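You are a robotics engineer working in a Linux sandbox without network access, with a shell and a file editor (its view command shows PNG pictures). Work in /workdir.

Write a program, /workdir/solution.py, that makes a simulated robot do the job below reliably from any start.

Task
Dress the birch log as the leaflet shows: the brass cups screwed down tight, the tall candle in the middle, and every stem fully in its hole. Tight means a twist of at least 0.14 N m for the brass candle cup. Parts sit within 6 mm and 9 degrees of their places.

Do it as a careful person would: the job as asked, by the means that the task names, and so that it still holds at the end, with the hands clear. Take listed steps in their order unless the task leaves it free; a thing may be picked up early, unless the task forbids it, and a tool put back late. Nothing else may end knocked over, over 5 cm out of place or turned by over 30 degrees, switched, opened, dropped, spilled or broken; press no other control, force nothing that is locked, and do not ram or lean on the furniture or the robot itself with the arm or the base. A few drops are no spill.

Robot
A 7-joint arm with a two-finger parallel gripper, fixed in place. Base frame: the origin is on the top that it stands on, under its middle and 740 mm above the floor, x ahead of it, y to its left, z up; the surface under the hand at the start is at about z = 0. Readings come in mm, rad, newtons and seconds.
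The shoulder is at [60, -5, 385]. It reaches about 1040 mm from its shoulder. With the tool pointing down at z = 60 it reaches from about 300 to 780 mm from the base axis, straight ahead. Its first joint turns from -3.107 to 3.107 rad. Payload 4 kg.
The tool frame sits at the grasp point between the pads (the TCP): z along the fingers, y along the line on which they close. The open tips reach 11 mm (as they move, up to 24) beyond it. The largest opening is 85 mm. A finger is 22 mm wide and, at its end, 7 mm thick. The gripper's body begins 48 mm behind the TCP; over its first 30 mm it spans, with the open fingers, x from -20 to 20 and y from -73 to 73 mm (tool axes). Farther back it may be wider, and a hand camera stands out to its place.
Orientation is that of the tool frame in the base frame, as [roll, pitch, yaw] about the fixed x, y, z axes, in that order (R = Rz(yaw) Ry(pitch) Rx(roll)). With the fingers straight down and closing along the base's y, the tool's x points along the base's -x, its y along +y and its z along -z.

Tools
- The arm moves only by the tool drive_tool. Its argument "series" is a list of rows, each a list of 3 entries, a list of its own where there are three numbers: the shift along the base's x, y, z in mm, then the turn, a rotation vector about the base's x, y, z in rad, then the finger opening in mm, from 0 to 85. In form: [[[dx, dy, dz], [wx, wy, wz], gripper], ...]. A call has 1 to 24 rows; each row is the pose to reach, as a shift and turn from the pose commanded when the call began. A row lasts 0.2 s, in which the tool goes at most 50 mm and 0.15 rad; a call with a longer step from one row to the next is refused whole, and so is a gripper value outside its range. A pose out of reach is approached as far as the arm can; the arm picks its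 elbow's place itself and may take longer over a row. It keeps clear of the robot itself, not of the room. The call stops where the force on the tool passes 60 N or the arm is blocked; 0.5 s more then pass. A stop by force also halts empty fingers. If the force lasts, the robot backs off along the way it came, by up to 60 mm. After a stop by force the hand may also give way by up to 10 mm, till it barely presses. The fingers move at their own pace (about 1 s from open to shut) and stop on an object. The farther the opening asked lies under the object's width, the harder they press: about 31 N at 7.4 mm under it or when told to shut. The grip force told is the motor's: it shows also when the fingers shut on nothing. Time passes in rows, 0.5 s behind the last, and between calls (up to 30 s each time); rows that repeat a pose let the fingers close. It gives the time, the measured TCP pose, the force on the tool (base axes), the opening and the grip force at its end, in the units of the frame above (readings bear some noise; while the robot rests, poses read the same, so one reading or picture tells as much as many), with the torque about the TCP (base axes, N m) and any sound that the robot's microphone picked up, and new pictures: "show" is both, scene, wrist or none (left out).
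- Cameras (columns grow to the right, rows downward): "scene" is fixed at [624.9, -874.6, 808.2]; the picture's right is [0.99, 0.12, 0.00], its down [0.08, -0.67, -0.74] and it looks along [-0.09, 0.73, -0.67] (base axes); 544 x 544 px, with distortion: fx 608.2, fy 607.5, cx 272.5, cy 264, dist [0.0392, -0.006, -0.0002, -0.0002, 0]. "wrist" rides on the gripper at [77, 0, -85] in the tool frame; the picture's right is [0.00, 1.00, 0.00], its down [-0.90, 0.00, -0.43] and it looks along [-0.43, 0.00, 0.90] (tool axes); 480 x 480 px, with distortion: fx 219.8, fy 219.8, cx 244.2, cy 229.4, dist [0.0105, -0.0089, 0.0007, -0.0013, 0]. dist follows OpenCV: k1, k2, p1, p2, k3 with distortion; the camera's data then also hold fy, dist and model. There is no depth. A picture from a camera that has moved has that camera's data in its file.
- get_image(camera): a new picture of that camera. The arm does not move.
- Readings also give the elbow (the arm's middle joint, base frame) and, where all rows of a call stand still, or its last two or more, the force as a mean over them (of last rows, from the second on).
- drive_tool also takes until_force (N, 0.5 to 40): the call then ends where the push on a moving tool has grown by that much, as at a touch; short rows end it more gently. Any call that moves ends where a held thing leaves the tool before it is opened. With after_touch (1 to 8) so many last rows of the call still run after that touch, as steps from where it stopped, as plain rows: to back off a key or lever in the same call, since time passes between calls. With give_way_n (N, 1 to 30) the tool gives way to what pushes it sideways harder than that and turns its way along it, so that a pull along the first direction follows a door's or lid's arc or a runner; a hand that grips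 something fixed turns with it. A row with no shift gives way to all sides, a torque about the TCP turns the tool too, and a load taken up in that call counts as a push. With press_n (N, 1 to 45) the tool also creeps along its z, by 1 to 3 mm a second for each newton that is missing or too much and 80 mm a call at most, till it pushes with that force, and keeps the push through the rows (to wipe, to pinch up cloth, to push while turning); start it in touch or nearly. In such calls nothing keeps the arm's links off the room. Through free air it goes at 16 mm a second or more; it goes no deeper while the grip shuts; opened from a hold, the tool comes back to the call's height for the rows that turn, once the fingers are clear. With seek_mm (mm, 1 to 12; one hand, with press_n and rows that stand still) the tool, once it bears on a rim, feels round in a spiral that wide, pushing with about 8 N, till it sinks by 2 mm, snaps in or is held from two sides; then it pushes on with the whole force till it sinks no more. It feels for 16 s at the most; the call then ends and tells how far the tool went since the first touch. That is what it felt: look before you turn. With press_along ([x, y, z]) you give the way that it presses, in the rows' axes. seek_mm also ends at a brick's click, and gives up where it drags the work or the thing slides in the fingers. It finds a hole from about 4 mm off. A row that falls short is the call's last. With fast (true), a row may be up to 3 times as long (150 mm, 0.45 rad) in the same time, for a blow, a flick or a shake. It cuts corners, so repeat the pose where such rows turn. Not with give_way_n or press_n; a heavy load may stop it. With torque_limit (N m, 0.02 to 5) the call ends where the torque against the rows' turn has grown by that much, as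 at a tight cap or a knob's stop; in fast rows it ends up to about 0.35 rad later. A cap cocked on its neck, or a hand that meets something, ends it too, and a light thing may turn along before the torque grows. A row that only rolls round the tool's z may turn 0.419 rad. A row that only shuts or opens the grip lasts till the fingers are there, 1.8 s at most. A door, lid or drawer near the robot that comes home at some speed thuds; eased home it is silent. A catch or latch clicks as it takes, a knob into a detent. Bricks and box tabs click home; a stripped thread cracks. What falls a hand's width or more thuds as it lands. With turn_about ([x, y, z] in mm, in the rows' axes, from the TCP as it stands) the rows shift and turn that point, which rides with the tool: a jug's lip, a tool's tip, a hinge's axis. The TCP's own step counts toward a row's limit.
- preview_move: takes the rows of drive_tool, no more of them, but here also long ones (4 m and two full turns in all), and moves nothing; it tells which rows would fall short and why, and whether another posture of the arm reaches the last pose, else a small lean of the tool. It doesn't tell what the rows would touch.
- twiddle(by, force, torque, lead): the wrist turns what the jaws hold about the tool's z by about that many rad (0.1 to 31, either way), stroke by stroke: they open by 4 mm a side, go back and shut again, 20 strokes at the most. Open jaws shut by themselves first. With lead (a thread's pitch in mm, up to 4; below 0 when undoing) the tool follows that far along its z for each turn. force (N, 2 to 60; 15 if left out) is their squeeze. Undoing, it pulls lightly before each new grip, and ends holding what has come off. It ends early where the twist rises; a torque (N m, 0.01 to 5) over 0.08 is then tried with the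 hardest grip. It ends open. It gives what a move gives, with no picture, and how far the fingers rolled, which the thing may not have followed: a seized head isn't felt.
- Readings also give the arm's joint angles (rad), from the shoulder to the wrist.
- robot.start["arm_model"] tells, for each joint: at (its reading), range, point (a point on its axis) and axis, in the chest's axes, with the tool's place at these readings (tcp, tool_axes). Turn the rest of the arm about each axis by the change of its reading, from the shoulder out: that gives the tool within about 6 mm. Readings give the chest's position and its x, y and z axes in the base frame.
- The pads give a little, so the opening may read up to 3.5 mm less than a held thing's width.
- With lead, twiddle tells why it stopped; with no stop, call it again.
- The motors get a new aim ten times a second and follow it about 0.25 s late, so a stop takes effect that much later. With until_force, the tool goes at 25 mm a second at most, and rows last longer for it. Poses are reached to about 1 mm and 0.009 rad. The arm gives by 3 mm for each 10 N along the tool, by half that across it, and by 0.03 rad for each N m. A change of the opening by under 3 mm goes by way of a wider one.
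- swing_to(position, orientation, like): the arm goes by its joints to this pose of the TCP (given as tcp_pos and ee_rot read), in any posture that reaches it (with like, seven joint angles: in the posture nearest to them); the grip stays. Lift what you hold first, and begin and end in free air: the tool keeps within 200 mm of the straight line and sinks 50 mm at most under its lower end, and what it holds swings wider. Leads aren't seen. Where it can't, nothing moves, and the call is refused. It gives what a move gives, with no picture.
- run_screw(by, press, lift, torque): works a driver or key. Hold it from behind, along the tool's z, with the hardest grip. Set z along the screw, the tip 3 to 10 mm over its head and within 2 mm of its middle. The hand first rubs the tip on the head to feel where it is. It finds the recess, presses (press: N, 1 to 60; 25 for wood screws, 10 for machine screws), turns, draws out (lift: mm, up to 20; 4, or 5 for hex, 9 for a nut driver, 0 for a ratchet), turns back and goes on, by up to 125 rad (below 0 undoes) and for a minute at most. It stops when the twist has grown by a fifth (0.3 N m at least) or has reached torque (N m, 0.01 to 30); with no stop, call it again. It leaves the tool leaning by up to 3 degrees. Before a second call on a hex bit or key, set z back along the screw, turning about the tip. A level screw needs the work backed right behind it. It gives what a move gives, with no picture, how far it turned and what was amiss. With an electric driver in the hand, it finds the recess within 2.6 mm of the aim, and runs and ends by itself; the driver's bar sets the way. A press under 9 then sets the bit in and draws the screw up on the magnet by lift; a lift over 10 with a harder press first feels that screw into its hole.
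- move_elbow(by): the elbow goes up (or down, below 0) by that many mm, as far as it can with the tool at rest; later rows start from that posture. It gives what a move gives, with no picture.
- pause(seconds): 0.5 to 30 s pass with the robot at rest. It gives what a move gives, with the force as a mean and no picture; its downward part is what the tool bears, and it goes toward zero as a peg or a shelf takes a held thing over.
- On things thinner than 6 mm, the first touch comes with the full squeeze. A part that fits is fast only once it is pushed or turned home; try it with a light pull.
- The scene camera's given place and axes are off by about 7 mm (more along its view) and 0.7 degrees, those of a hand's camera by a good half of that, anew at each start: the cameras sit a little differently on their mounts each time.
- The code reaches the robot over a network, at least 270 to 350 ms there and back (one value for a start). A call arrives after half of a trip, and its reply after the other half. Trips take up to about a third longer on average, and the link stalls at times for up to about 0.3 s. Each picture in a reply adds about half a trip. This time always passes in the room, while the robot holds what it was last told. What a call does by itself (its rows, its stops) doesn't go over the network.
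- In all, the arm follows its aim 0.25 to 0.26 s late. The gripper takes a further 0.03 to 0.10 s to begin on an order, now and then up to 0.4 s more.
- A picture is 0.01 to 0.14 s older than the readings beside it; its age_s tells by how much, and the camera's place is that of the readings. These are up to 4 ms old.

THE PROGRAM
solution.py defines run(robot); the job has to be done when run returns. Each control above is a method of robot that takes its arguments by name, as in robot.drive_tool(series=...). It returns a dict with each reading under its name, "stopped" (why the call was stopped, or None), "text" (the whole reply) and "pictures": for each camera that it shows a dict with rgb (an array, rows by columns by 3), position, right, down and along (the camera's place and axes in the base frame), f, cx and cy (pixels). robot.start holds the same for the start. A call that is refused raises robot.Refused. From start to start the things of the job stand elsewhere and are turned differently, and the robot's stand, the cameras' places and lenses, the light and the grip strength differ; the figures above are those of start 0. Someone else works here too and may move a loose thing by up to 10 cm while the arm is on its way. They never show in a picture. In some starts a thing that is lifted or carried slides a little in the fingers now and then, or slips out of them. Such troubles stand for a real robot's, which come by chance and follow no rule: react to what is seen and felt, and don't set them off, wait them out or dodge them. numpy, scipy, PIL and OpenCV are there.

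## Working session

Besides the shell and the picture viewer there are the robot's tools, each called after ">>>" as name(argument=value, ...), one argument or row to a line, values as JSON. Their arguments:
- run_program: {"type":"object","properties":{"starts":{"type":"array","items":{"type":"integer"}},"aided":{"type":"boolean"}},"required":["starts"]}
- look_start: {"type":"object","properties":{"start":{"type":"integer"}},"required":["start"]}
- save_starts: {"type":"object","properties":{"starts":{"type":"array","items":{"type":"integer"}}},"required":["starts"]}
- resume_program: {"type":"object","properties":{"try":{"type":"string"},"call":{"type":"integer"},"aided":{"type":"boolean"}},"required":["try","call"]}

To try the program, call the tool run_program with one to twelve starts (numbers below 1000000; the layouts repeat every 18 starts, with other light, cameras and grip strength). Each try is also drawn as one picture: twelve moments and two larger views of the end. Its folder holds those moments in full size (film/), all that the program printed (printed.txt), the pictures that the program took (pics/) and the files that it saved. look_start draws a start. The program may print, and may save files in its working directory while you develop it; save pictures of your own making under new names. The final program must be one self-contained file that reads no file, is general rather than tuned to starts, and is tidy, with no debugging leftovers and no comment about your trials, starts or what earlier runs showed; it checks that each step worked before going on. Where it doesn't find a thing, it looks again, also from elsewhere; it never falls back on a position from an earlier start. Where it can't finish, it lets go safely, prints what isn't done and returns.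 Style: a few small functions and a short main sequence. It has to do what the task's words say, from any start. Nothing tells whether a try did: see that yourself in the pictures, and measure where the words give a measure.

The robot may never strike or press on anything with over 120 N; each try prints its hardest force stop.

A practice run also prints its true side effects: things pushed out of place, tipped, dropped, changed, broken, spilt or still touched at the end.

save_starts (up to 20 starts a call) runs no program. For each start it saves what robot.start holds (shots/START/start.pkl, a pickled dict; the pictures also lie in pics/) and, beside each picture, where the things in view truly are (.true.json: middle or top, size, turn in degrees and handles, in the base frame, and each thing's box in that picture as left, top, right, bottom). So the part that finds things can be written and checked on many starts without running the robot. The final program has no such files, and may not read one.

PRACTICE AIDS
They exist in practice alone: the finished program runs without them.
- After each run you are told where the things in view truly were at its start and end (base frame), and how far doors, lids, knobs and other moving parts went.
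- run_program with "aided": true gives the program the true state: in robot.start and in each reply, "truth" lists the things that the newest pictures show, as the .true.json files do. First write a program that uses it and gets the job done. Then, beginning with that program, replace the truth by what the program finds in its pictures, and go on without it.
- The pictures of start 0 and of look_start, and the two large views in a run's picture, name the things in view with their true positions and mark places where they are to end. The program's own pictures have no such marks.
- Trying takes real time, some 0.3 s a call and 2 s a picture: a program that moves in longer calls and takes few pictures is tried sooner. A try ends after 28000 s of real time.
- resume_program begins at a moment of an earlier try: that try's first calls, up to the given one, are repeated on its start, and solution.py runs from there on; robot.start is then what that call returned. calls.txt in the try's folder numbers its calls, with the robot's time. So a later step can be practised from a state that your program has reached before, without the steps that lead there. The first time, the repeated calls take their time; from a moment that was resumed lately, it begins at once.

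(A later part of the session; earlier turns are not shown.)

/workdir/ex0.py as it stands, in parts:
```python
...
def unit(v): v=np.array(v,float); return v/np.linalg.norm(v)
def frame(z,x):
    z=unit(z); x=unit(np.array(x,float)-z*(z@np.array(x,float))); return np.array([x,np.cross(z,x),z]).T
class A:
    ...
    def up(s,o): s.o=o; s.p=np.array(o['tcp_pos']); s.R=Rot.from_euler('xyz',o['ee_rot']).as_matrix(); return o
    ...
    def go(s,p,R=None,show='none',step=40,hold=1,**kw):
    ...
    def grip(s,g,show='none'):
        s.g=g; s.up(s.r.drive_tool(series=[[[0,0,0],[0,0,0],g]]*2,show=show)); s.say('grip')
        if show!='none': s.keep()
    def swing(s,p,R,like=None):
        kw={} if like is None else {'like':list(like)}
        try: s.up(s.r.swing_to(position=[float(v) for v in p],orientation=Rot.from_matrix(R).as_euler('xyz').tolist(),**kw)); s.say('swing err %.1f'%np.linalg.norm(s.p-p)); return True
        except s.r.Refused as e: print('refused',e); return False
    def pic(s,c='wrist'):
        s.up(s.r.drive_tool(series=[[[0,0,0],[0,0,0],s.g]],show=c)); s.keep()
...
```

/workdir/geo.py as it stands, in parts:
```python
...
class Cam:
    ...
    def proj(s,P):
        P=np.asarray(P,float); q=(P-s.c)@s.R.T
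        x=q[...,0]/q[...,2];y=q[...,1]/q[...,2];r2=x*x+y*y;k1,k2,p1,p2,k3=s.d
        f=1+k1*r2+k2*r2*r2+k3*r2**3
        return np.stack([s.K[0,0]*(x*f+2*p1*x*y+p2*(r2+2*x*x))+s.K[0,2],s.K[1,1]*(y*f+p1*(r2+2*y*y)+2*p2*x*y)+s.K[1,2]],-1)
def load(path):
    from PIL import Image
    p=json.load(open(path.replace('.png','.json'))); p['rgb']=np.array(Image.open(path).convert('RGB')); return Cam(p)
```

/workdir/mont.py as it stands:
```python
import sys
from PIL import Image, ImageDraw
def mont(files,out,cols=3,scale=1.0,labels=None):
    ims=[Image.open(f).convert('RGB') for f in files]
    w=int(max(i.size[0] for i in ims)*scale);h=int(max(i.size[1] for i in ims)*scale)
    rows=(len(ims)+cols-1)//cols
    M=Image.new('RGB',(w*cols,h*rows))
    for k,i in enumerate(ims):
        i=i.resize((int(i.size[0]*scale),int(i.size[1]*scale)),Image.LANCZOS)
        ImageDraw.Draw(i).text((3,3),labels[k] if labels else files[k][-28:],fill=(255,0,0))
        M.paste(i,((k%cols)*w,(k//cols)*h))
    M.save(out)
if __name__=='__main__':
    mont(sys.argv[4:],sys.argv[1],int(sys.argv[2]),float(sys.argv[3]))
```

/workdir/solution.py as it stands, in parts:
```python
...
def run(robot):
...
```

>>> run_program(
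  starts=[0],
  aided=true,
)

```text
start 0: the program ran to its end; ended at 86 s after 33 calls; force stops 0; side effects: none; picture: runs/004_start0/film.png
truly, at the start (base frame, mm): birch log middle [411.0, 23.0, 43.0], turned -45.0 degrees; short candle middle [311.0, 278.0, 53.0], turned -27.0 degrees; tall candle middle [262.0, 303.0, 73.0], turned -27.0 degrees; short candle middle [360.0, 252.0, 53.0], turned -27.0 degrees; pine cone middle [389.0, -121.0, 22.0], turned -133.0 degrees; berry sprig middle [617.0, -411.0, 13.0], turned -66.0 degrees; pine cone middle [588.0, -46.0, 22.0], turned 168.0 degrees; white rose middle [785.0, -402.0, 15.0], turned -65.0 degrees; pine sprig middle [523.0, -332.0, 24.0], turned 110.0 degrees; berry sprig middle [563.0, 38.0, 13.0], turned -86.0 degrees; pine sprig middle [646.0, -48.0, 29.0], turned -167.0 degrees; pine sprig middle [265.0, -197.0, 24.0], turned -41.0 degrees; pine sprig middle [788.0, -148.0, 24.0], turned 61.0 degrees; brass candle cup middle [322.0, -73.0, 17.0], turned 141.0 degrees; brass candle cup middle [168.0, 257.0, 17.0], turned -88.0 degrees; brass candle cup middle [227.0, 377.0, 17.0], turned -111.0 degrees
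truly, at the end (base frame, mm): birch log middle [411.0, 23.0, 43.0], turned -45.0 degrees; short candle middle [311.0, 278.0, 53.0], turned -27.0 degrees; tall candle middle [262.0, 303.0, 73.0], turned -27.0 degrees; short candle middle [360.0, 252.0, 53.0], turned -27.0 degrees; pine cone middle [389.0, -121.0, 22.0], turned -133.0 degrees; berry sprig middle [617.0, -411.0, 13.0], turned -66.0 degrees; pine cone middle [588.0, -46.0, 22.0], turned 168.0 degrees; white rose middle [785.0, -402.0, 15.0], turned -65.0 degrees; pine sprig middle [523.0, -332.0, 24.0], turned 110.0 degrees; berry sprig middle [563.0, 38.0, 13.0], turned -86.0 degrees; pine sprig middle [646.0, -48.0, 29.0], turned -167.0 degrees; pine sprig middle [265.0, -197.0, 24.0], turned -41.0 degrees; pine sprig middle [788.0, -148.0, 24.0], turned 61.0 degrees; brass candle cup middle [322.0, -73.0, 17.0], turned 141.0 degrees; brass candle cup middle [168.0, 257.0, 17.0], turned -88.0 degrees; brass candle cup middle [227.0, 377.0, 17.0], turned -111.0 degrees
.0, 0.1, 0.6] T [-0.02, 0.0, 0.01] gap 85.1 0.1 q [0.07, 0.69, 0.05, 1.85, 0.06, 0.68, 0.71] None
go err 1.6 t 48.0 p [511.8, -122.9, 135.5] F [0.2, -0.4, -0.5] T [-0.04, -0.01, 0.03] gap 85.1 0.0 q [-0.78, 1.07, -0.31, 1.35, -0.31, 1.23, 1.39] None
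go err 2.4 t 51.9 p [385.8, 45.0, 174.5] F [-0.1, 0.4, 0.0] T [0.0, 0.01, -0.01] gap 85.1 0.1 q [-0.01, 0.62, -0.75, 2.4, -1.7, -0.86, 0.41] None
go err 114.2 t 53.8 p [357.3, 64.4, 165.0] F [-0.1, -0.1, 0.0] T [-0.01, -0.01, -0.02] gap 85.1 0.1 q [0.11, 0.81, -0.95, 2.53, -1.56, -1.18, 0.36] None
go err 81.5 t 55.1 p [358.4, 64.9, 166.0] F [-0.9, -0.7, 0.1] T [0.01, 0.02, 0.02] gap 85.1 0.0 q [0.03, 0.92, -1.11, 2.53, -1.58, -1.34, 0.36] None
go err 124.9 t 56.4 p [358.2, 64.7, 166.0] F [-0.1, -0.2, -0.2] T [0.02, 0.0, -0.02] gap 85.1 0.0 q [0.03, 0.92, -1.11, 2.53, -1.58, -1.34, 0.36] None
go err 116.8 t 57.5 p [358.2, 64.7, 166.0] F [0.7, -0.8, -0.6] T [-0.01, -0.02, -0.02] gap 85.1 0.0 q [0.03, 0.92, -1.11, 2.53, -1.58, -1.34, 0.36] None
go err 2.8 t 61.5 p [418.6, -102.0, 248.7] F [0.0, -0.6, 0.9] T [0.01, 0.0, -0.01] gap 85.1 0.1 q [-1.05, 1.33, -1.89, 1.96, -1.93, -1.76, 2.16] None
go err 162.4 t 64.2 p [407.3, -96.1, 177.4] F [-0.1, 0.1, 0.5] T [0.02, -0.04, 0.01] gap 85.1 0.1 q [-1.09, 1.97, -2.26, 1.78, -1.87, -2.05, 3.06] None
go err 14.5 t 67.1 p [362.0, -118.9, 85.2] F [0.5, -0.6, -0.3] T [-0.02, 0.04, -0.02] gap 85.1 0.0 q [-1.48, 1.68, -1.5, 2.54, -1.15, -1.34, 2.15] None
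go err 1.7 t 69.7 p [491.5, -332.4, 73.3] F [0.2, -0.4, 0.5] T [-0.04, 0.01, -0.01] gap 85.1 0.0 q [-1.55, 1.66, -1.53, 1.83, -1.35, -1.13, 2.83] None
go err 2.4 t 72.3 p [591.9, -386.8, 64.4] F [0.2, 1.3, 0.9] T [-0.01, 0.02, 0.02] gap 85.1 0.1 q [-1.2, 1.66, -1.51, 1.54, -1.07, -1.33, 1.95] None
go err 8.7 t 74.8 p [715.7, -399.5, 51.1] F [-0.5, 0.1, 0.1] T [0.03, -0.03, 0.02] gap 85.1 0.1 q [-1.2, 1.71, -1.44, 1.19, -1.44, -0.68, 3.06] None
go err 1.5 t 78.6 p [418.7, -100.5, 300.5] F [0.1, 0.1, -0.5] T [0.01, 0.01, 0.0] gap 85.1 0.0 q [-1.14, 0.96, -1.68, 1.88, -2.19, -1.48, 2.4] None
go err 2.8 t 80.7 p [257.9, -1.5, 347.4] F [0.1, -0.2, 0.2] T [-0.02, 0.0, -0.01] gap 85.1 0.1 q [-1.15, 0.76, -1.9, 2.08, -2.62, -1.54, 2.16] None
go err 3.1 t 82.8 p [380.1, 102.9, 301.0] F [-0.5, 0.2, -0.1] T [0.01, 0.0, 0.01] gap 85.1 0.0 q [-0.65, 0.71, -1.53, 1.98, -2.38, -1.25, 1.98] None
go err 141.3 t 85.2 p [346.2, 129.4, 232.3] F [-0.4, 0.9, -1.6] T [0.04, -0.01, 0.01] gap 85.1 0.0 q [-0.88, 0.7, -1.5, 2.53, -1.65, -0.52, 1.94] None
```

```bash
cd /workdir; head -18 runs/004_start0/printed.txt | cut -c1-200; ls runs/004_start0/pics/*.png | xargs -n1 basename | tr '\n' ' '; python3 mont.py v/a.png 2 1.4 $(ls runs/004_start0/pics/*scene.png | sed -n 2,5p)
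```

```text
go err 1.8 t 2.1 p [523.4, -1.1, 378.7] F [-0.6, -0.2, 0.8] T [0.0, 0.01, -0.02] gap 85.3 0.0 q [-0.48, 0.5, -0.76, 1.44, 0.35, 1.34, 2.84] None
grip t 3.3 p [523.4, -0.8, 378.5] F [0.1, 0.4, 0.8] T [-0.01, 0.02, -0.01] gap 85.3 0.3 q [-0.48, 0.5, -0.76, 1.44, 0.35, 1.35, 2.84] None
swing err 0.7 t 11.2 p [586.7, -566.5, 377.2] F [0.7, 0.1, -0.4] T [-0.02, -0.03, 0.02] gap 85.3 0.0 q [-0.62, 0.82, 0.02, 0.95, 0.64, 0.92, 0.48] None
swing err 0.5 t 16.7 p [586.3, -566.2, 376.9] F [-0.7, 0.1, -0.6] T [-0.01, 0.03, 0.03] gap 85.3 0.1 q [-0.29, 0.92, 0.88, 0.97, -0.25, 0.86, -0.64] None
grip t 20.3 p [586.4, -566.0, 377.2] F [-0.4, -0.6, -0.7] T [0.01, -0.01, -0.06] gap 7.7 0.1 q [-0.29, 0.92, 0.88, 0.97, -0.25, 0.86, -0.64] None
swing err 1.0 t 24.4 p [586.3, -566.5, 378.0] F [-0.1, 0.9, -0.4] T [0.04, 0.01, 0.01] gap 7.7 0.1 q [-0.68, 0.83, -0.13, 0.94, 0.78, 0.97, 0.42] None
swing err 0.5 t 29.9 p [586.9, -565.9, 377.2] F [0.7, -0.5, 0.2] T [0.0, 0.0, -0.02] gap 7.7 0.1 q [-0.29, 0.92, 0.88, 0.97, -0.25, 0.86, -0.64] None
grip t 33.5 p [587.0, -565.9, 377.0] F [-0.6, -0.3, 0.0] T [0.01, 0.0, 0.01] gap 85.1 0.0 q [-0.29, 0.92, 0.88, 0.97, -0.25, 0.86, -0.64] None
swing err 0.6 t 36.8 p [420.0, -49.5, 330.4] F [0.0, 0.4, 0.6] T [0.01, -0.02, 0.01] gap 85.1 0.1 q [-0.14, 0.22, 0.01, 1.88, -0.0, 1.05, 0.15] None
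go err 1.7 t 40.7 p [387.0, -0.8, 203.7] F [0.1, -0.4, -0.4] T [0.02, 0.0, 0.0] gap 85.1 0.1 q [-0.98, 0.48, -0.78, 2.42, -0.37, 0.16, 1.45] None
go err 2.8 t 43.3 p [385.9, 96.7, 147.8] F [-0.2, 0.3, -0.3] T [-0.04, 0.03, 0.03] gap 85.1 0.0 q [0.38, 0.57, 0.07, 2.12, 0.02, 0.53, 0.44] None
go err 2.9 t 45.3 p [482.6, -4.1, 142.9] F [0.0, 0.1, 0.6] T [-0.02, 0.0, 0.01] gap 85.1 0.1 q [0.07, 0.69, 0.05, 1.85, 0.06, 0.68, 0.71] None
go err 1.6 t 48.0 p [511.8, -122.9, 135.5] F [0.2, -0.4, -0.5] T [-0.04, -0.01, 0.03] gap 85.1 0.0 q [-0.78, 1.07, -0.31, 1.35, -0.31, 1.23, 1.39] None
go err 2.4 t 51.9 p [385.8, 45.0, 174.5] F [-0.1, 0.4, 0.0] T [0.0, 0.01, -0.01] gap 85.1 0.1 q [-0.01, 0.62, -0.75, 2.4, -1.7, -0.86, 0.41] None
go err 114.2 t 53.8 p [357.3, 64.4, 165.0] F [-0.1, -0.1, 0.0] T [-0.01, -0.01, -0.02] gap 85.1 0.1 q [0.11, 0.81, -0.95, 2.53, -1.56, -1.18, 0.36] None
go err 81.5 t 55.1 p [358.4, 64.9, 166.0] F [-0.9, -0.7, 0.1] T [0.01, 0.02, 0.02] gap 85.1 0.0 q [0.03, 0.92, -1.11, 2.53, -1.58, -1.34, 0.36] None
go err 124.9 t 56.4 p [358.2, 64.7, 166.0] F [-0.1, -0.2, -0.2] T [0.02, 0.0, -0.02] gap 85.1 0.0 q [0.03, 0.92, -1.11, 2.53, -1.58, -1.34, 0.36] None
go err 116.8 t 57.5 p [358.2, 64.7, 166.0] F [0.7, -0.8, -0.6] T [-0.01, -0.02, -0.02] gap 85.1 0.0 q [0.03, 0.92, -1.11, 2.53, -1.58, -1.34, 0.36] None
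000_scene.png 000_wrist.png 005_scene.png 005_wrist.png 007_scene.png 007_wrist.png 011_scene.png 011_wrist.png 013_scene.png 013_wrist.png 017_scene.png 017_wrist.png 018_wrist.png 019_wrist.png 021_wrist.png 022_wrist.png 023_wrist.png 025_wrist.png 026_wrist.png 027_wrist.png 028_wrist.png 031_wrist.png 033_wrist.png 034_wrist.png 036_wrist.png 037_wrist.png 040_wrist.png 042_wrist.png 
```

View /workdir/v/a.png

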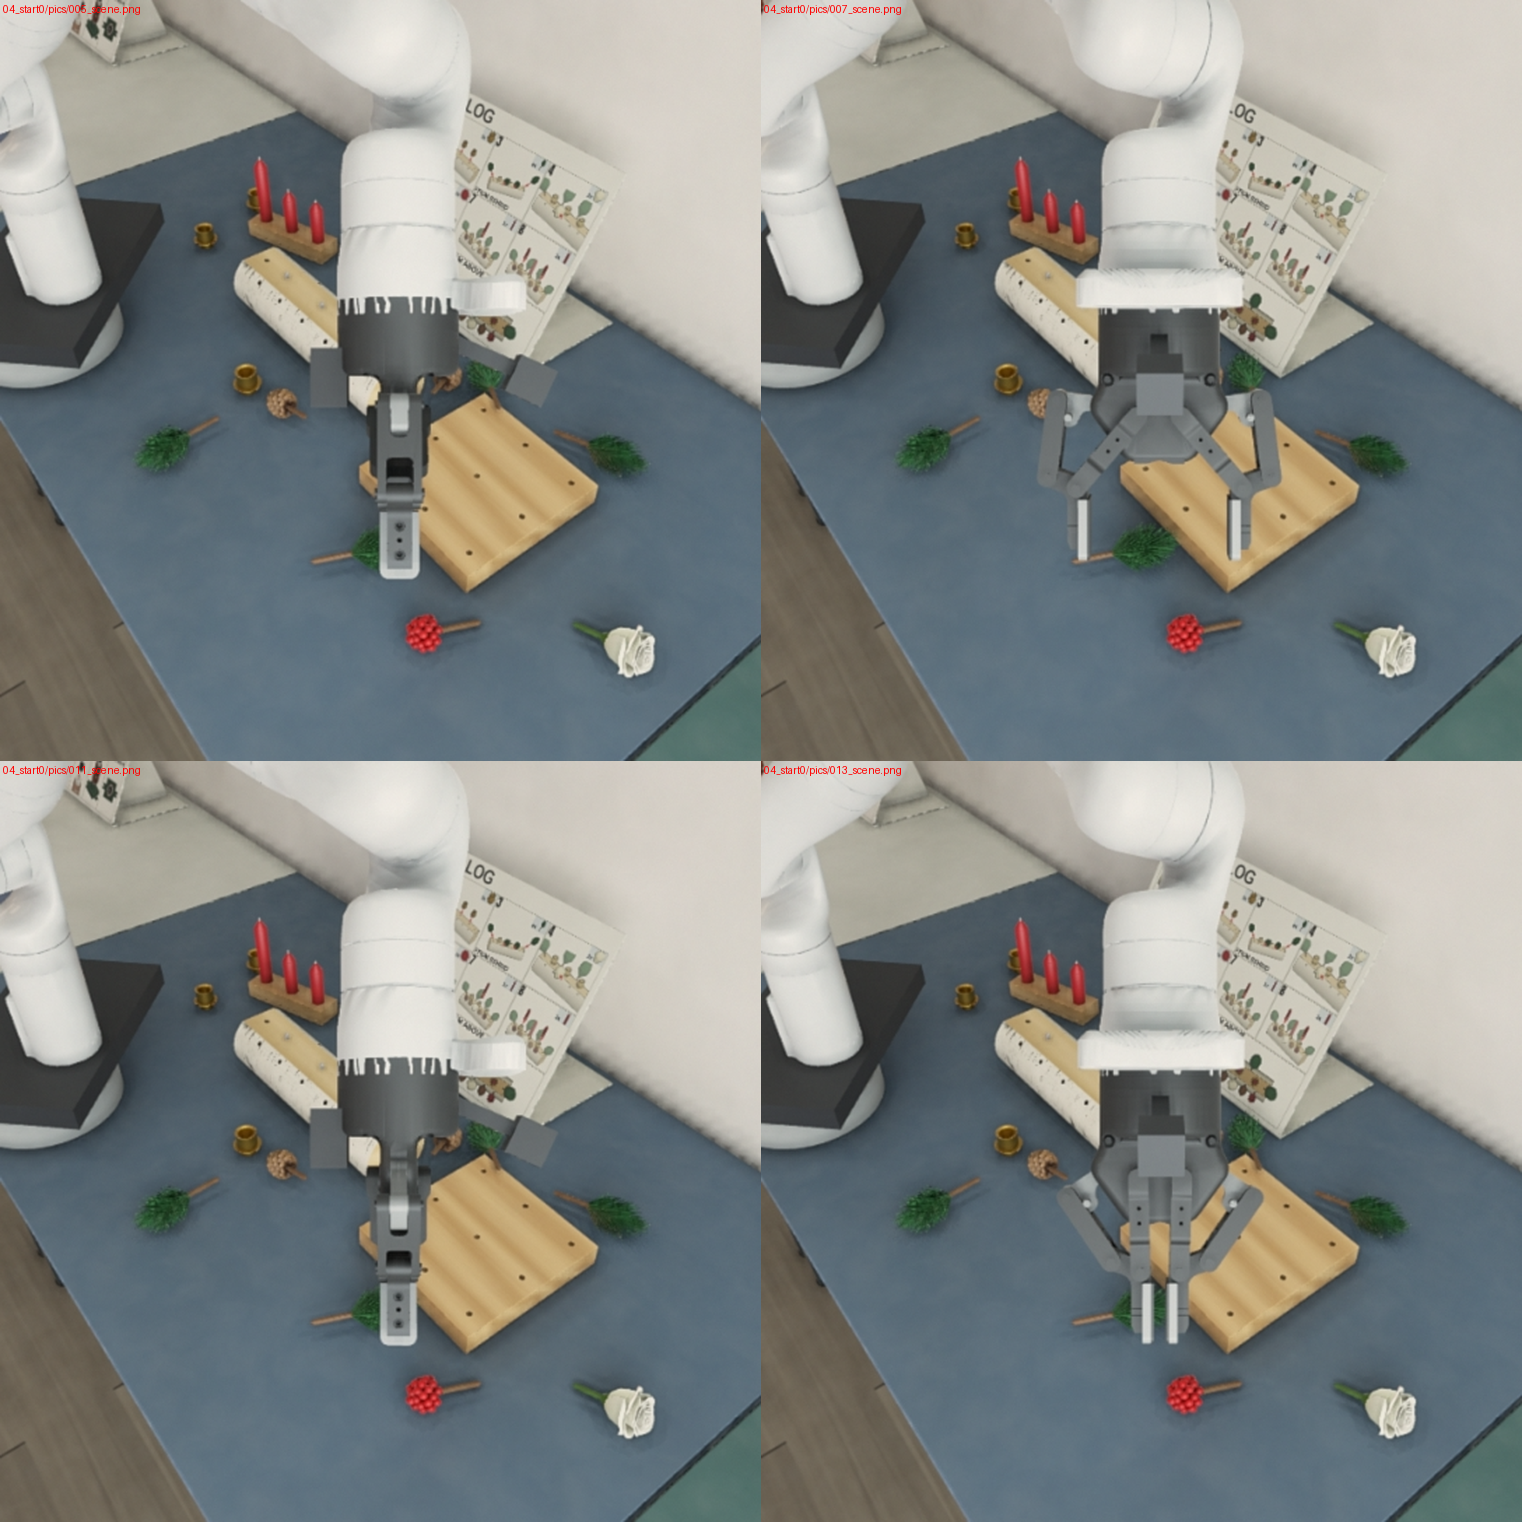

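```bash
cd /workdir
python3 mont.py v/a.png 3 1.1 runs/004_start0/pics/0{17,19,22,31,33,34,36,37,40}_wrist.png
```

```text
(no output)
```

View /workdir/v/a.png

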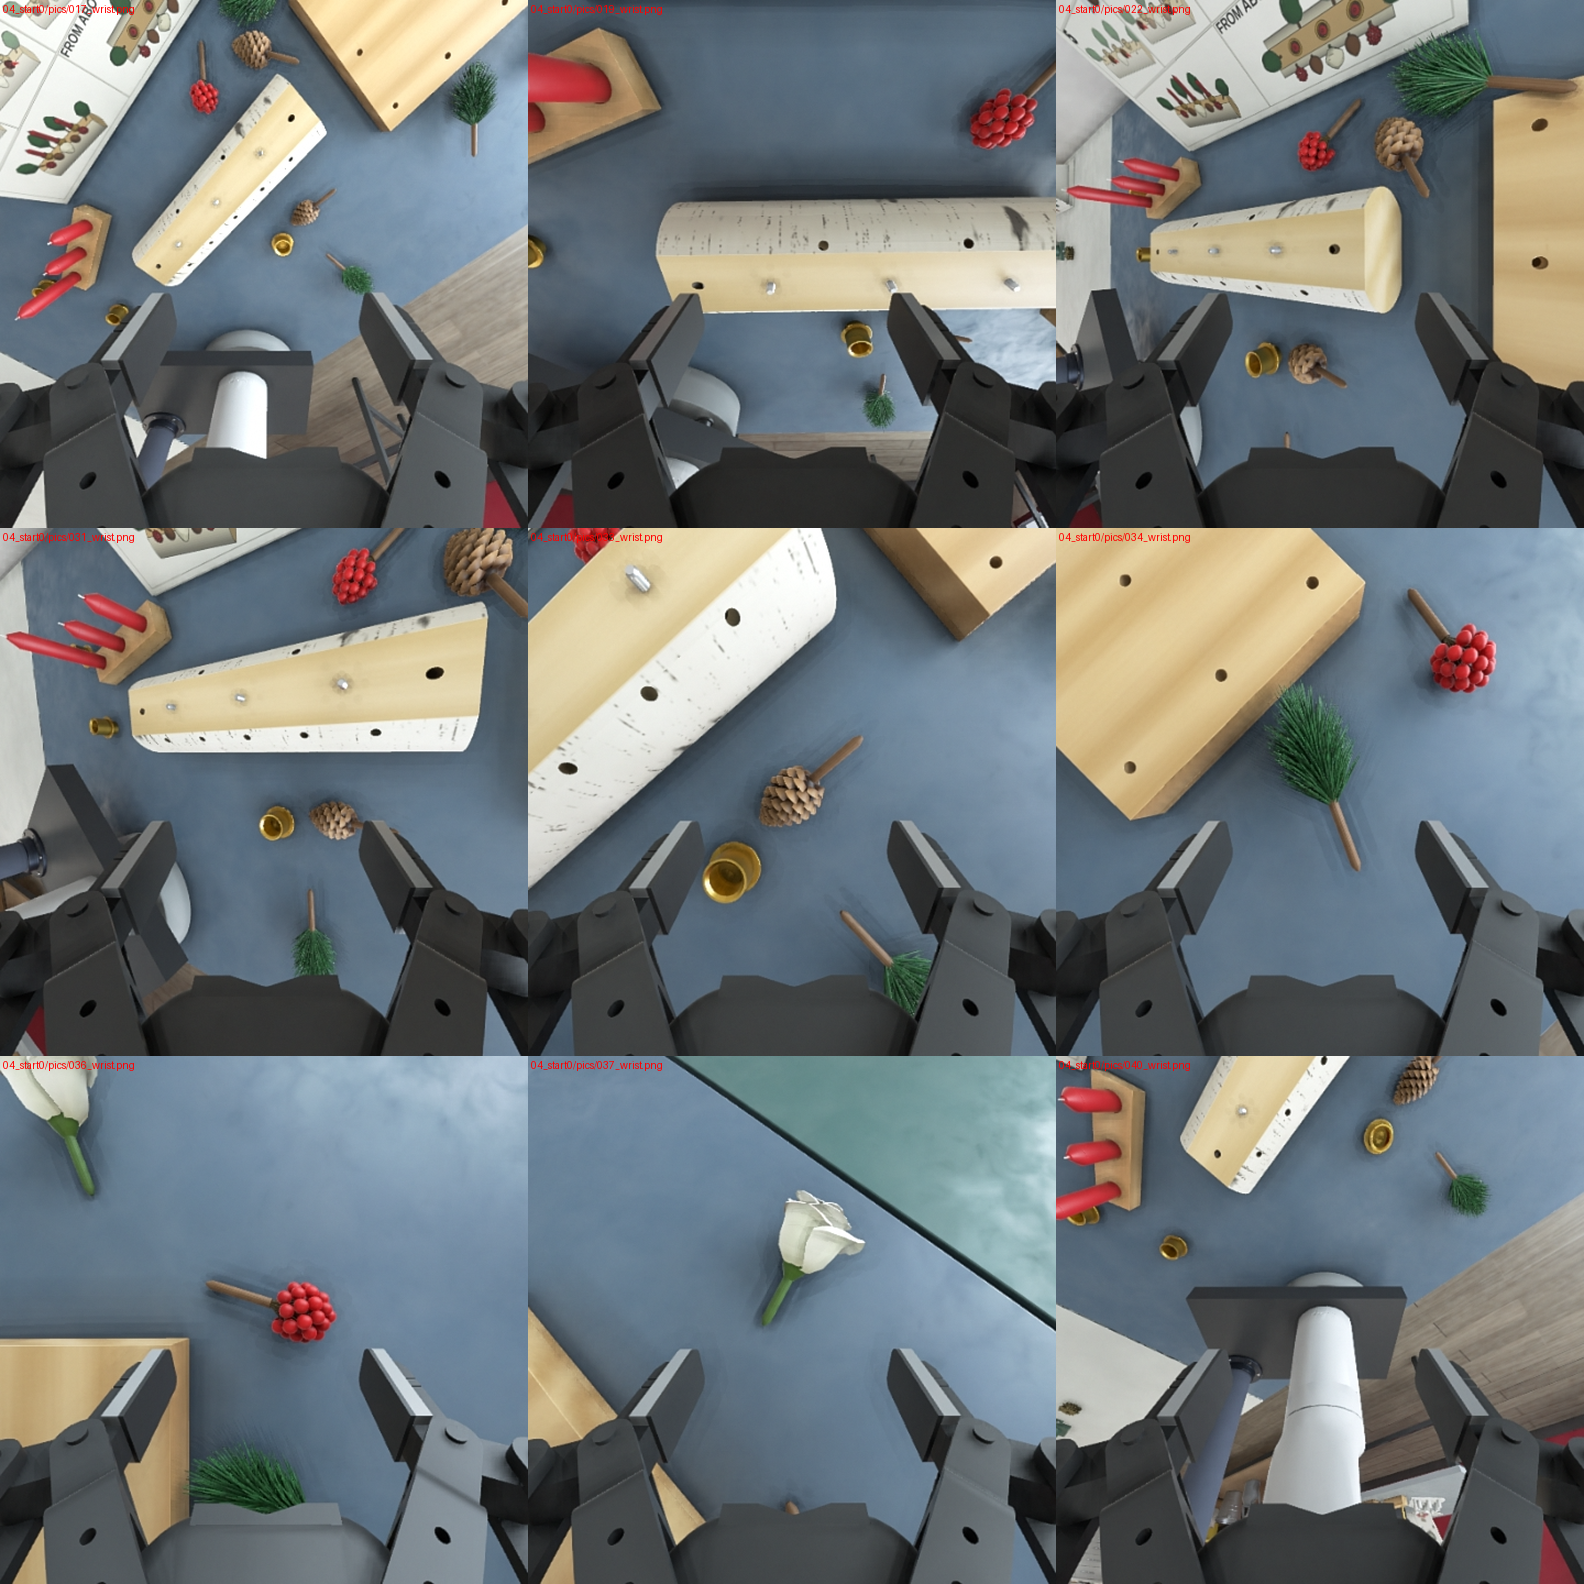

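```bash
cd /workdir; cat > ba.py <<'E'
from geo import *
import glob
from scipy.optimize import least_squares
from scipy import ndimage as ni
files=[f for f in sorted(glob.glob('runs/004_start0/pics/*wrist.png')+glob.glob('runs/003_start0/pics/*wrist.png'))]
cams=[load(f) for f in files]
Rl=Rot.from_euler('z',-45,degrees=True).as_matrix(); L=np.array([411,23,0.])
H=np.array([[x,-32,78] for x in(-110,-55,0,55,110)]+[[x,28,82] for x in(-50,50)]+[[x,0,85] for x in(-142,142)],float)
N=np.array([[0,-.7,.7]]*5+[[0,.5,.85]]*2+[[0,0,1]]*2)
def blobs(c):
    g=c.rgb.astype(float).mean(2); bg=ni.grey_closing(g,size=(25,25)); d=(g<0.55*bg)&(bg>130)
    lab,n=ni.label(d); out=[]
    for i,sl in enumerate(ni.find_objects(lab)):
        m=lab==i+1; A=m.sum()
        if 12<A<500:
            yy,xx=np.nonzero(m); C=np.cov([xx,yy])+np.eye(2)/12
            if A/(4*np.pi*np.sqrt(np.linalg.det(C)))>.93: out.append((xx.mean(),yy.mean(),A))
    return np.array(out).reshape(-1,3)
B=[blobs(c) for c in cams]
def corr(c,x):
    import copy; d=copy.copy(c); d.c=c.c+x[:3]@c.R; d.R=Rot.from_rotvec(x[3:6]).as_matrix().T@c.R; d.K=c.K.copy()
    if len(x)>6: d.K[0,0]*=1+x[6]; d.K[1,1]*=1+x[6]
    return d
x=np.zeros(7)
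for tol in(9,3,1.5):
    obs=[]
    for i,c in enumerate(cams):
        d=corr(c,x)
        for j in range(9):
            P=L+Rl@H[j]; v=d.c-P; dist=np.linalg.norm(v)
            if (Rl@N[j])@v/dist<.5 or dist>330 or (P-d.c)@d.R[2]<50 or not len(B[i]): continue
            e=np.linalg.norm(B[i][:,:2]-d.proj(P),axis=1); k=e.argmin()
            if e[k]*dist/220<tol: obs.append((i,j,B[i][k,:2],B[i][k,2]))
    def res(z):
        cs={i:corr(cams[i],z[:7]) for i in {o[0] for o in obs}}; h=z[7:].reshape(9,3)
        return np.concatenate([cs[i].proj(L+Rl@h[j])-uv for i,j,uv,_ in obs])
    r=least_squares(res,np.r_[x,H.ravel()],loss='soft_l1',f_scale=.4); x=r.x[:7]; H=r.x[7:].reshape(9,3)
    print(len(obs),'rms',np.sqrt((r.fun**2).mean()),np.round(x,4))
print(np.round(H,2)); print(np.round(np.sqrt(np.diag(np.linalg.inv(r.jac.T@r.jac)))[:7]*.3,4))
for j in range(9):
    ds=[]
    for i,jj,uv,A in obs:
        if jj==j:
            c=corr(cams[i],x);P=L+Rl@H[j];v=c.c-P;dist=np.linalg.norm(v);z=(P-c.c)@c.R[2]
            ds.append(2*np.sqrt(A*z**3/dist/219.8**2/((Rl@N[j])@v/dist/np.linalg.norm(N[j]))/np.pi))
    print(j,len(ds),np.round(np.median(ds),2))
np.save('x0.npy',x)
E
python3 ba.py
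```

```text
53 rms 0.14481133027038504 [ 1.0476e+00  2.8910e+00  9.0543e+00  3.0000e-04 -1.9000e-03  3.2000e-03
 -4.0000e-04]
70 rms 0.1866205582720538 [ 1.0015e+00  2.7858e+00  8.7538e+00  0.0000e+00 -2.0000e-03  3.4000e-03
  1.6000e-03]
70 rms 0.1866205582720538 [ 1.0015e+00  2.7858e+00  8.7538e+00  0.0000e+00 -2.0000e-03  3.4000e-03
  1.6000e-03]
[[-109.42  -34.42   69.57]
 [ -55.54  -34.24   69.37]
 [   0.42  -33.85   69.  ]
 [  56.39  -33.35   68.77]
 [ 110.43  -33.02   68.81]
 [ -50.03   30.35   71.88]
 [  50.03   31.02   71.9 ]
 [-141.76   -0.99   75.13]
 [ 142.12    1.07   75.23]]
[0.1504 0.1538 0.4925 0.0008 0.0007 0.0005 0.0027]
0 5 7.03
1 5 6.83
2 5 7.0
3 5 7.08
4 4 6.94
5 13 6.57
6 9 6.36
7 12 7.58
8 12 7.77
```

```bash
cd /workdir
cat >> geo.py <<'E'
def corr(c,x):
    import copy; d=copy.copy(c); d.c=c.c+x[:3]@c.R; d.R=Rot.from_rotvec(x[3:6]).as_matrix().T@c.R; return d
def axis_of(t):
    y=np.radians(t['yaw']-90);k=np.radians(t['tilt']); return np.array([np.cos(y)*np.sin(k),np.sin(y)*np.sin(k),np.cos(k)])
E
python3 - <<'E'
from geo import *
from PIL import Image, ImageDraw
x=np.load('x0.npy')
T=json.load(open('shots/0/pics/000_scene.true.json'))['things']
def th(c): return min(T,key=lambda t:np.linalg.norm(np.array(t['centre'][:2])-c))
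M=Image.new('RGB',(1680,1260))
for k,(n,c) in enumerate([('033',(389,-121)),('034',(523,-332)),('036',(617,-411)),('037',(785,-402)),('031',(322,-73)),('042',(311,278))]):
    cam=corr(load(f'runs/004_start0/pics/{n}_wrist.png'),x); t=th(c); a=axis_of(t); C=np.array(t['centre'],float); tip=C-a*t['size'][2]/2
    b=np.cross(a,cam.c-C); b/=np.linalg.norm(b)
    s,w=np.meshgrid(np.arange(-10,130,1/6),np.arange(-35,35,1/6))
    uv=cam.proj(tip+s[...,None]*a+w[...,None]*b).astype('f4')
    im=Image.fromarray(cv2.remap(cam.rgb,uv[...,0],uv[...,1],cv2.INTER_CUBIC)); d=ImageDraw.Draw(im)
    for g in range(0,130,10):
        d.text(((g+10)*6,2),str(g),fill='yellow')
        for h in range(-30,31,10): d.ellipse([(g+10)*6-1,(h+35)*6-1,(g+10)*6+1,(h+35)*6+1],fill='yellow')
    M.paste(im,((k%2)*840,(k//2)*420))
M.save('v/a.png')
E
```

```text
(no output)
```

View /workdir/v/a.png

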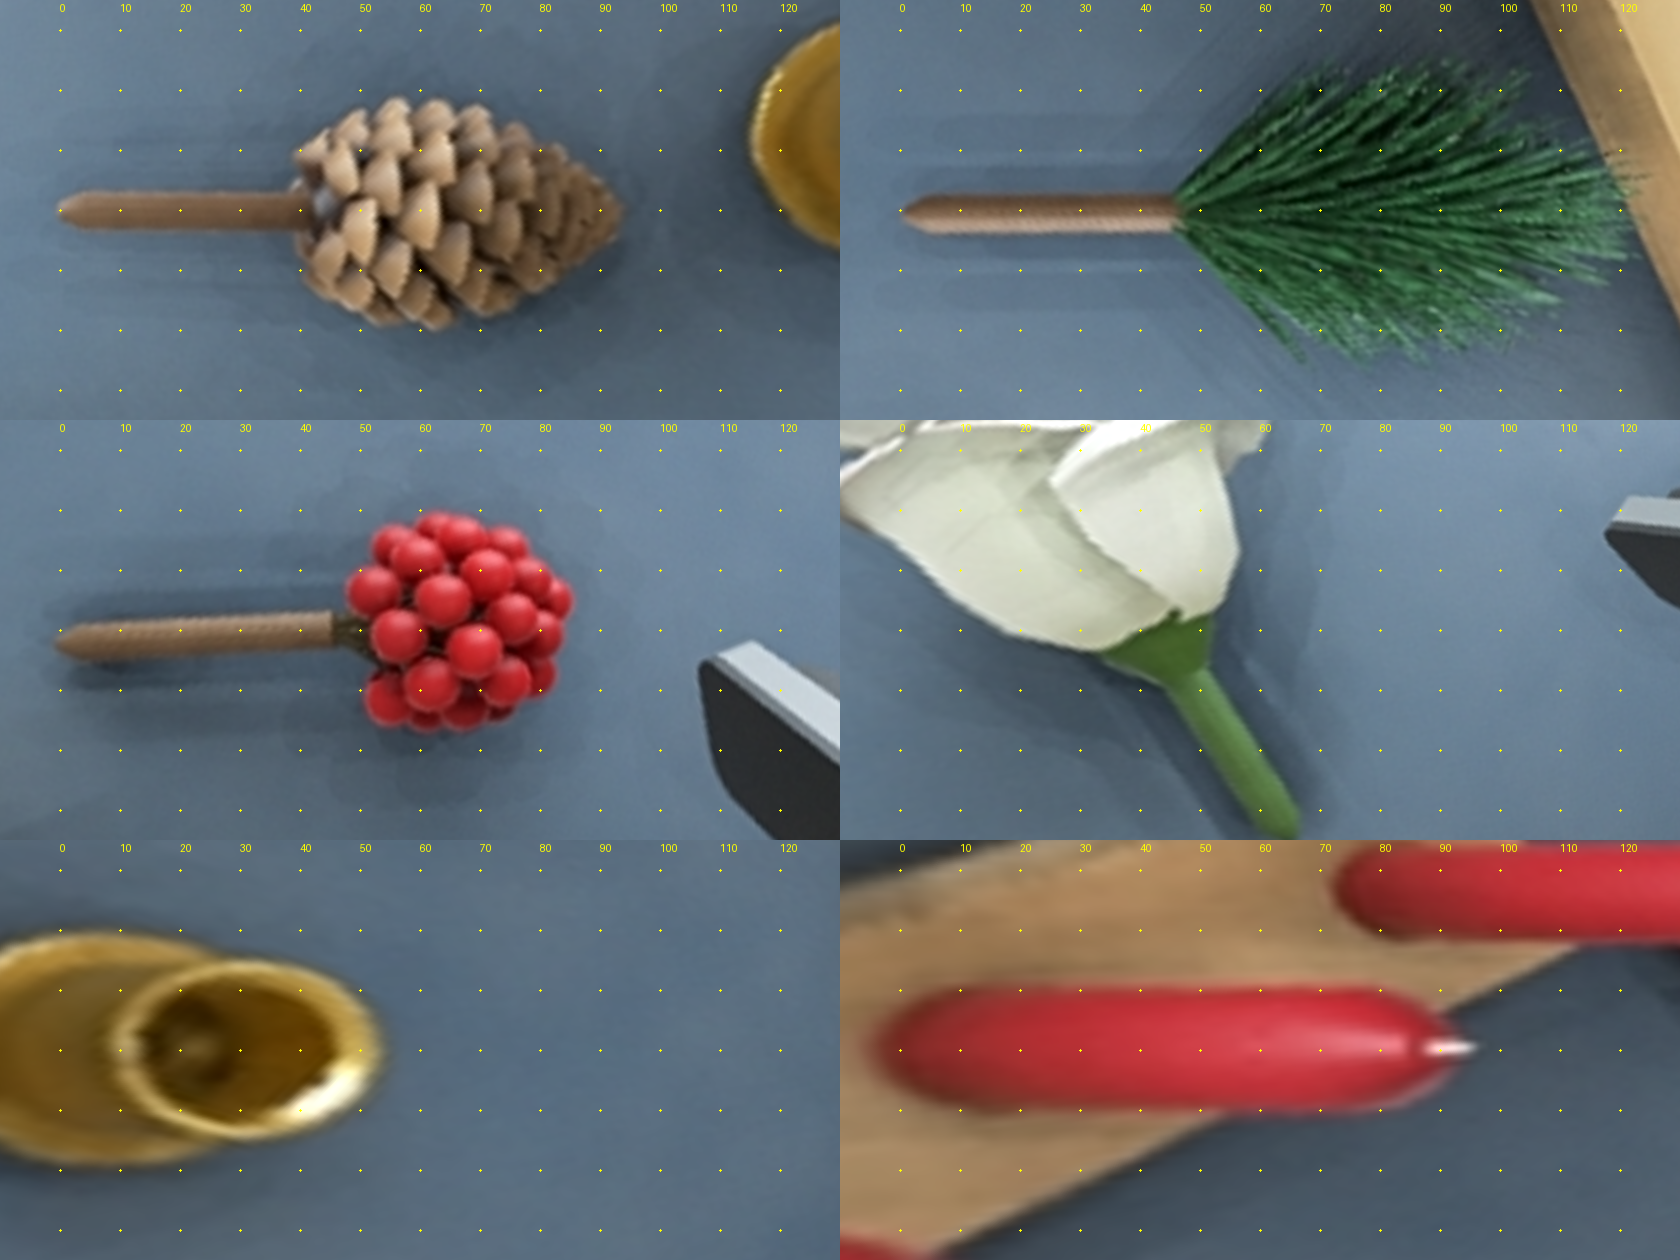

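```bash
cd /workdir
cat > kin.py <<'E'
def rz(a): return Rot.from_rotvec(np.multiply.outer(a,[0,0,1.]).reshape(-1,3)).as_matrix().reshape(np.shape(a)+(3,3))
def ry(a): return Rot.from_rotvec(np.multiply.outer(a,[0,1.,0]).reshape(-1,3)).as_matrix().reshape(np.shape(a)+(3,3))
SH=np.array([60,0,384.8]);L1,L2,L3=420.8,314.4,309.5
LIM=np.array([3.054,2.199,3.054,2.53,3.054,2.042,3.054])
def ik(p,R):
    W=p-L3*R[:,2]-SH; d=np.linalg.norm(W); u=W/d
    if d>L1+L2-3: return None,-9
    q4=np.arccos((d*d-L1*L1-L2*L2)/(2*L1*L2)); al=np.arccos((L1*L1+d*d-L2*L2)/(2*L1*d))
    v=unit(np.array([0,0,1])-u*u[2]); w=np.cross(u,v); best=(None,-9)
    for sg in np.radians(np.arange(-70,71,10)):
        E=L1*(np.cos(al)*u+np.sin(al)*(np.cos(sg)*v+np.sin(sg)*w))
        for s2 in(1,-1):
            q1=np.arctan2(s2*E[1],s2*E[0]);q2=s2*np.arccos(E[2]/L1);R2=rz(q1)@ry(q2);f=R2.T@(W-E);q3=-np.arctan2(f[1],f[0])
            M=(R2@rz(-q3)@ry(q4)).T@R@rz(np.pi)
            for s6 in(1,-1):
                q=np.array([q1,q2,q3,q4,-np.arctan2(s6*M[1,2],s6*M[0,2]),s6*np.arccos(M[2,2]),-np.arctan2(s6*M[2,1],-s6*M[2,0])])
                sc=min((LIM-abs(q)).min(),abs(q[5]),.45)-.15*abs(sg)-.03*abs(q[4])-.03*abs(q[2])
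                if sc>best[1]: best=(q,sc)
    return best
Z=np.array([0,0,1.])
RL=rz(np.radians(-44.6));PL=np.array([411.2,22.9,0])
def truth(a,name,near):
    T=[t for t in a.o['truth'] if t['name']==name]
    return min(T,key=lambda t:np.linalg.norm(np.array(t['centre'])-near)) if T else None
def axis_of(t):
    y=np.radians(t['yaw']-90);k=np.radians(t['tilt']); return np.array([np.cos(y)*np.sin(k),np.sin(y)*np.sin(k),np.cos(k)])
def hop(a,p,R,h=330):
    if a.p[2]<h-5: a.go([a.p[0],a.p[1],h])
    top=np.array([p[0],p[1],max(h,p[2])]); q,sc=ik(top,R); print('ik',np.round(q,2),round(sc,2)); a.swing(top,R,q); a.go(p,R)
def fine(a,p,R):
    for i in range(2): a.go(p,R,step=15)
def brief(t): return t and (t['name'],t['centre'],t['yaw'],t['tilt'])
E
cat ex0.py kin.py > solution.py; cat >> solution.py <<'E'
def run(robot):
    a=A(robot)
    R=frame(-Z,[1,0,0]); c=np.array([322,-73,0.])
    hop(a,c+Z*90,R); a.grip(50); fine(a,c+Z*40,R); a.grip(0); a.go(c+Z*140,R,'wrist'); print(brief(truth(a,'brass candle cup',a.p)))
    s=PL+RL@[90,0,0]
    fine(a,s+Z*(40+85+4),R); a.pic(); print(brief(truth(a,'brass candle cup',a.p)))
    a.go(a.p-Z*16,R,step=1,until_force=3); print(a.o['text']); a.pic(); print(brief(truth(a,'brass candle cup',a.p)))
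    for i in range(3):
        o=a.up(robot.twiddle(by=8,force=20,torque=.2,lead=1.25)); print(o['text']); a.g=o['finger_gap']; a.pic(); print(brief(truth(a,'brass candle cup',a.p)))
E
```

```text
(no output)
```

>>> run_program(
  starts=[0],
  aided=true,
)

```text
start 0: the program ran to its end; ended at 141 s after 19 calls; force stops 0; side effects: none; picture: runs/005_start0/film.png
truly, at the start (base frame, mm): birch log middle [411.0, 23.0, 43.0], turned -45.0 degrees; short candle middle [311.0, 278.0, 53.0], turned -27.0 degrees; tall candle middle [262.0, 303.0, 73.0], turned -27.0 degrees; short candle middle [360.0, 252.0, 53.0], turned -27.0 degrees; pine cone middle [389.0, -121.0, 22.0], turned -133.0 degrees; berry sprig middle [617.0, -411.0, 13.0], turned -66.0 degrees; pine cone middle [588.0, -46.0, 22.0], turned 168.0 degrees; white rose middle [785.0, -402.0, 15.0], turned -65.0 degrees; pine sprig middle [523.0, -332.0, 24.0], turned 110.0 degrees; berry sprig middle [563.0, 38.0, 13.0], turned -86.0 degrees; pine sprig middle [646.0, -48.0, 29.0], turned -167.0 degrees; pine sprig middle [265.0, -197.0, 24.0], turned -41.0 degrees; pine sprig middle [788.0, -148.0, 24.0], turned 61.0 degrees; brass candle cup middle [322.0, -73.0, 17.0], turned 141.0 degrees; brass candle cup middle [168.0, 257.0, 17.0], turned -88.0 degrees; brass candle cup middle [227.0, 377.0, 17.0], turned -111.0 degrees
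truly, at the end (base frame, mm): birch log middle [411.0, 23.0, 43.0], turned -45.0 degrees; short candle middle [311.0, 278.0, 53.0], turned -27.0 degrees; tall candle middle [262.0, 303.0, 73.0], turned -27.0 degrees; pine cone middle [389.0, -121.0, 22.0], turned -133.0 degrees; berry sprig middle [617.0, -411.0, 13.0], turned -66.0 degrees; pine cone middle [588.0, -46.0, 22.0], turned 168.0 degrees; white rose middle [785.0, -402.0, 15.0], turned -65.0 degrees; pine sprig middle [523.0, -332.0, 24.0], turned 110.0 degrees; berry sprig middle [563.0, 38.0, 13.0], turned -86.0 degrees; pine sprig middle [646.0, -48.0, 29.0], turned -167.0 degrees; pine sprig middle [265.0, -197.0, 24.0], turned -41.0 degrees; pine sprig middle [788.0, -148.0, 24.0], turned 61.0 degrees; brass candle cup middle [473.0, -39.0, 93.0], turned -69.0 degrees; brass candle cup middle [168.0, 257.0, 17.0], turned -88.0 degrees; brass candle cup middle [227.0, 377.0, 17.0], turned -111.0 degrees; sprig holder middle [640.0, -216.0, 16.0], turned -45.0 degrees
 0.68, 0.04, 1.95, -0.03, 0.51, 0.12] None
('brass candle cup', [475.0, -40.0, 105.0], 141.0, 0)
go err 12.4 t 26.8 p [475.8, -40.1, 125.3] F [-0.5, 0.7, 0.0] T [0.01, 0.06, -0.01] gap 29.3 30.6 q [-0.07, 0.69, 0.04, 1.95, -0.03, 0.51, 0.12] stopped in row 5: the force on the tool changed by as much as was asked; the commanded pose now lies on the row's line, as far along as the tool got
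t: 26.8
tcp_pos: [475.8, -40.1, 125.3]
ee_rot: [3.134, 0.003, -0.005]
force: [-0.5, 0.7, 0.0]
wrist_torque: [0.01, 0.06, -0.01]
finger_gap: 29.3
gripper_force: 30.6
joint angles: [-0.07, 0.686, 0.035, 1.951, -0.033, 0.508, 0.12]
elbow: [325.9, -22.7, 711.8]
joints allow a turn about the tool's z of: [4.189, -4.014]
chest position: [0.1, -0.0, 384.8]
chest axes: [[1.0, 0.0, 0.0], [0.0, 1.0, 0.0], [0.0, 0.0, 1.0]]
stopped in row 5: the force on the tool changed by as much as was asked; the commanded pose now lies on the row's line, as far along as the tool got
('brass candle cup', [476.0, -40.0, 102.0], 141.0, 0)
t: 62.3
tcp_pos: [473.6, -38.3, 124.0]
ee_rot: [3.135, -0.005, -1.721]
force: [-0.3, 0.3, 0.4]
mean force: [-0.14, -0.02, 0.09]
wrist_torque: [-0.02, -0.04, 0.03]
finger_gap: 44.1
gripper_force: 0.0
joint angles: [0.23, 0.724, 0.469, 1.969, -0.562, 0.586, -1.103]
elbow: [333.9, 56.9, 699.1]
chest position: [0.1, -0.0, 384.8]
chest axes: [[1.0, 0.0, 0.0], [0.0, 1.0, 0.0], [0.0, 0.0, 1.0]]
fingers rolled: 7.994
strokes: 4
('brass candle cup', [473.0, -39.0, 95.0], 50.0, 0)
t: 98.1
tcp_pos: [473.2, -38.9, 123.4]
ee_rot: [3.141, -0.01, 2.853]
force: [0.7, 0.8, 0.2]
mean force: [-0.32, 0.08, 0.08]
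wrist_torque: [0.03, -0.02, -0.01]
finger_gap: 44.1
gripper_force: 0.0
joint angles: [0.48, 0.86, 0.887, 1.976, -0.949, 0.808, -2.459]
elbow: [349.9, 141.0, 655.1]
chest position: [0.1, -0.0, 384.8]
chest axes: [[1.0, 0.0, 0.0], [0.0, 1.0, 0.0], [0.0, 0.0, 1.0]]
fingers rolled: 7.994
strokes: 4
('brass candle cup', [473.0, -39.0, 94.0], -47.0, 0)
t: 139.6
tcp_pos: [473.5, -39.0, 122.9]
ee_rot: [3.135, -0.014, -2.761]
force: [0.8, 0.6, -0.6]
mean force: [0.07, -0.21, 0.05]
wrist_torque: [-0.02, -0.02, -0.04]
finger_gap: 44.1
gripper_force: 0.0
joint angles: [0.386, 0.799, 0.724, 1.965, -0.808, 0.712, -1.916]
elbow: [347.3, 107.2, 673.2]
chest position: [0.1, -0.0, 384.8]
chest axes: [[1.0, 0.0, 0.0], [0.0, 1.0, 0.0], [0.0, 0.0, 1.0]]
fingers rolled: 5.952
strokes: 4
stopped: the twist at the wrist rose to the torque asked for
('brass candle cup', [473.0, -39.0, 93.0], -69.0, 0)
```

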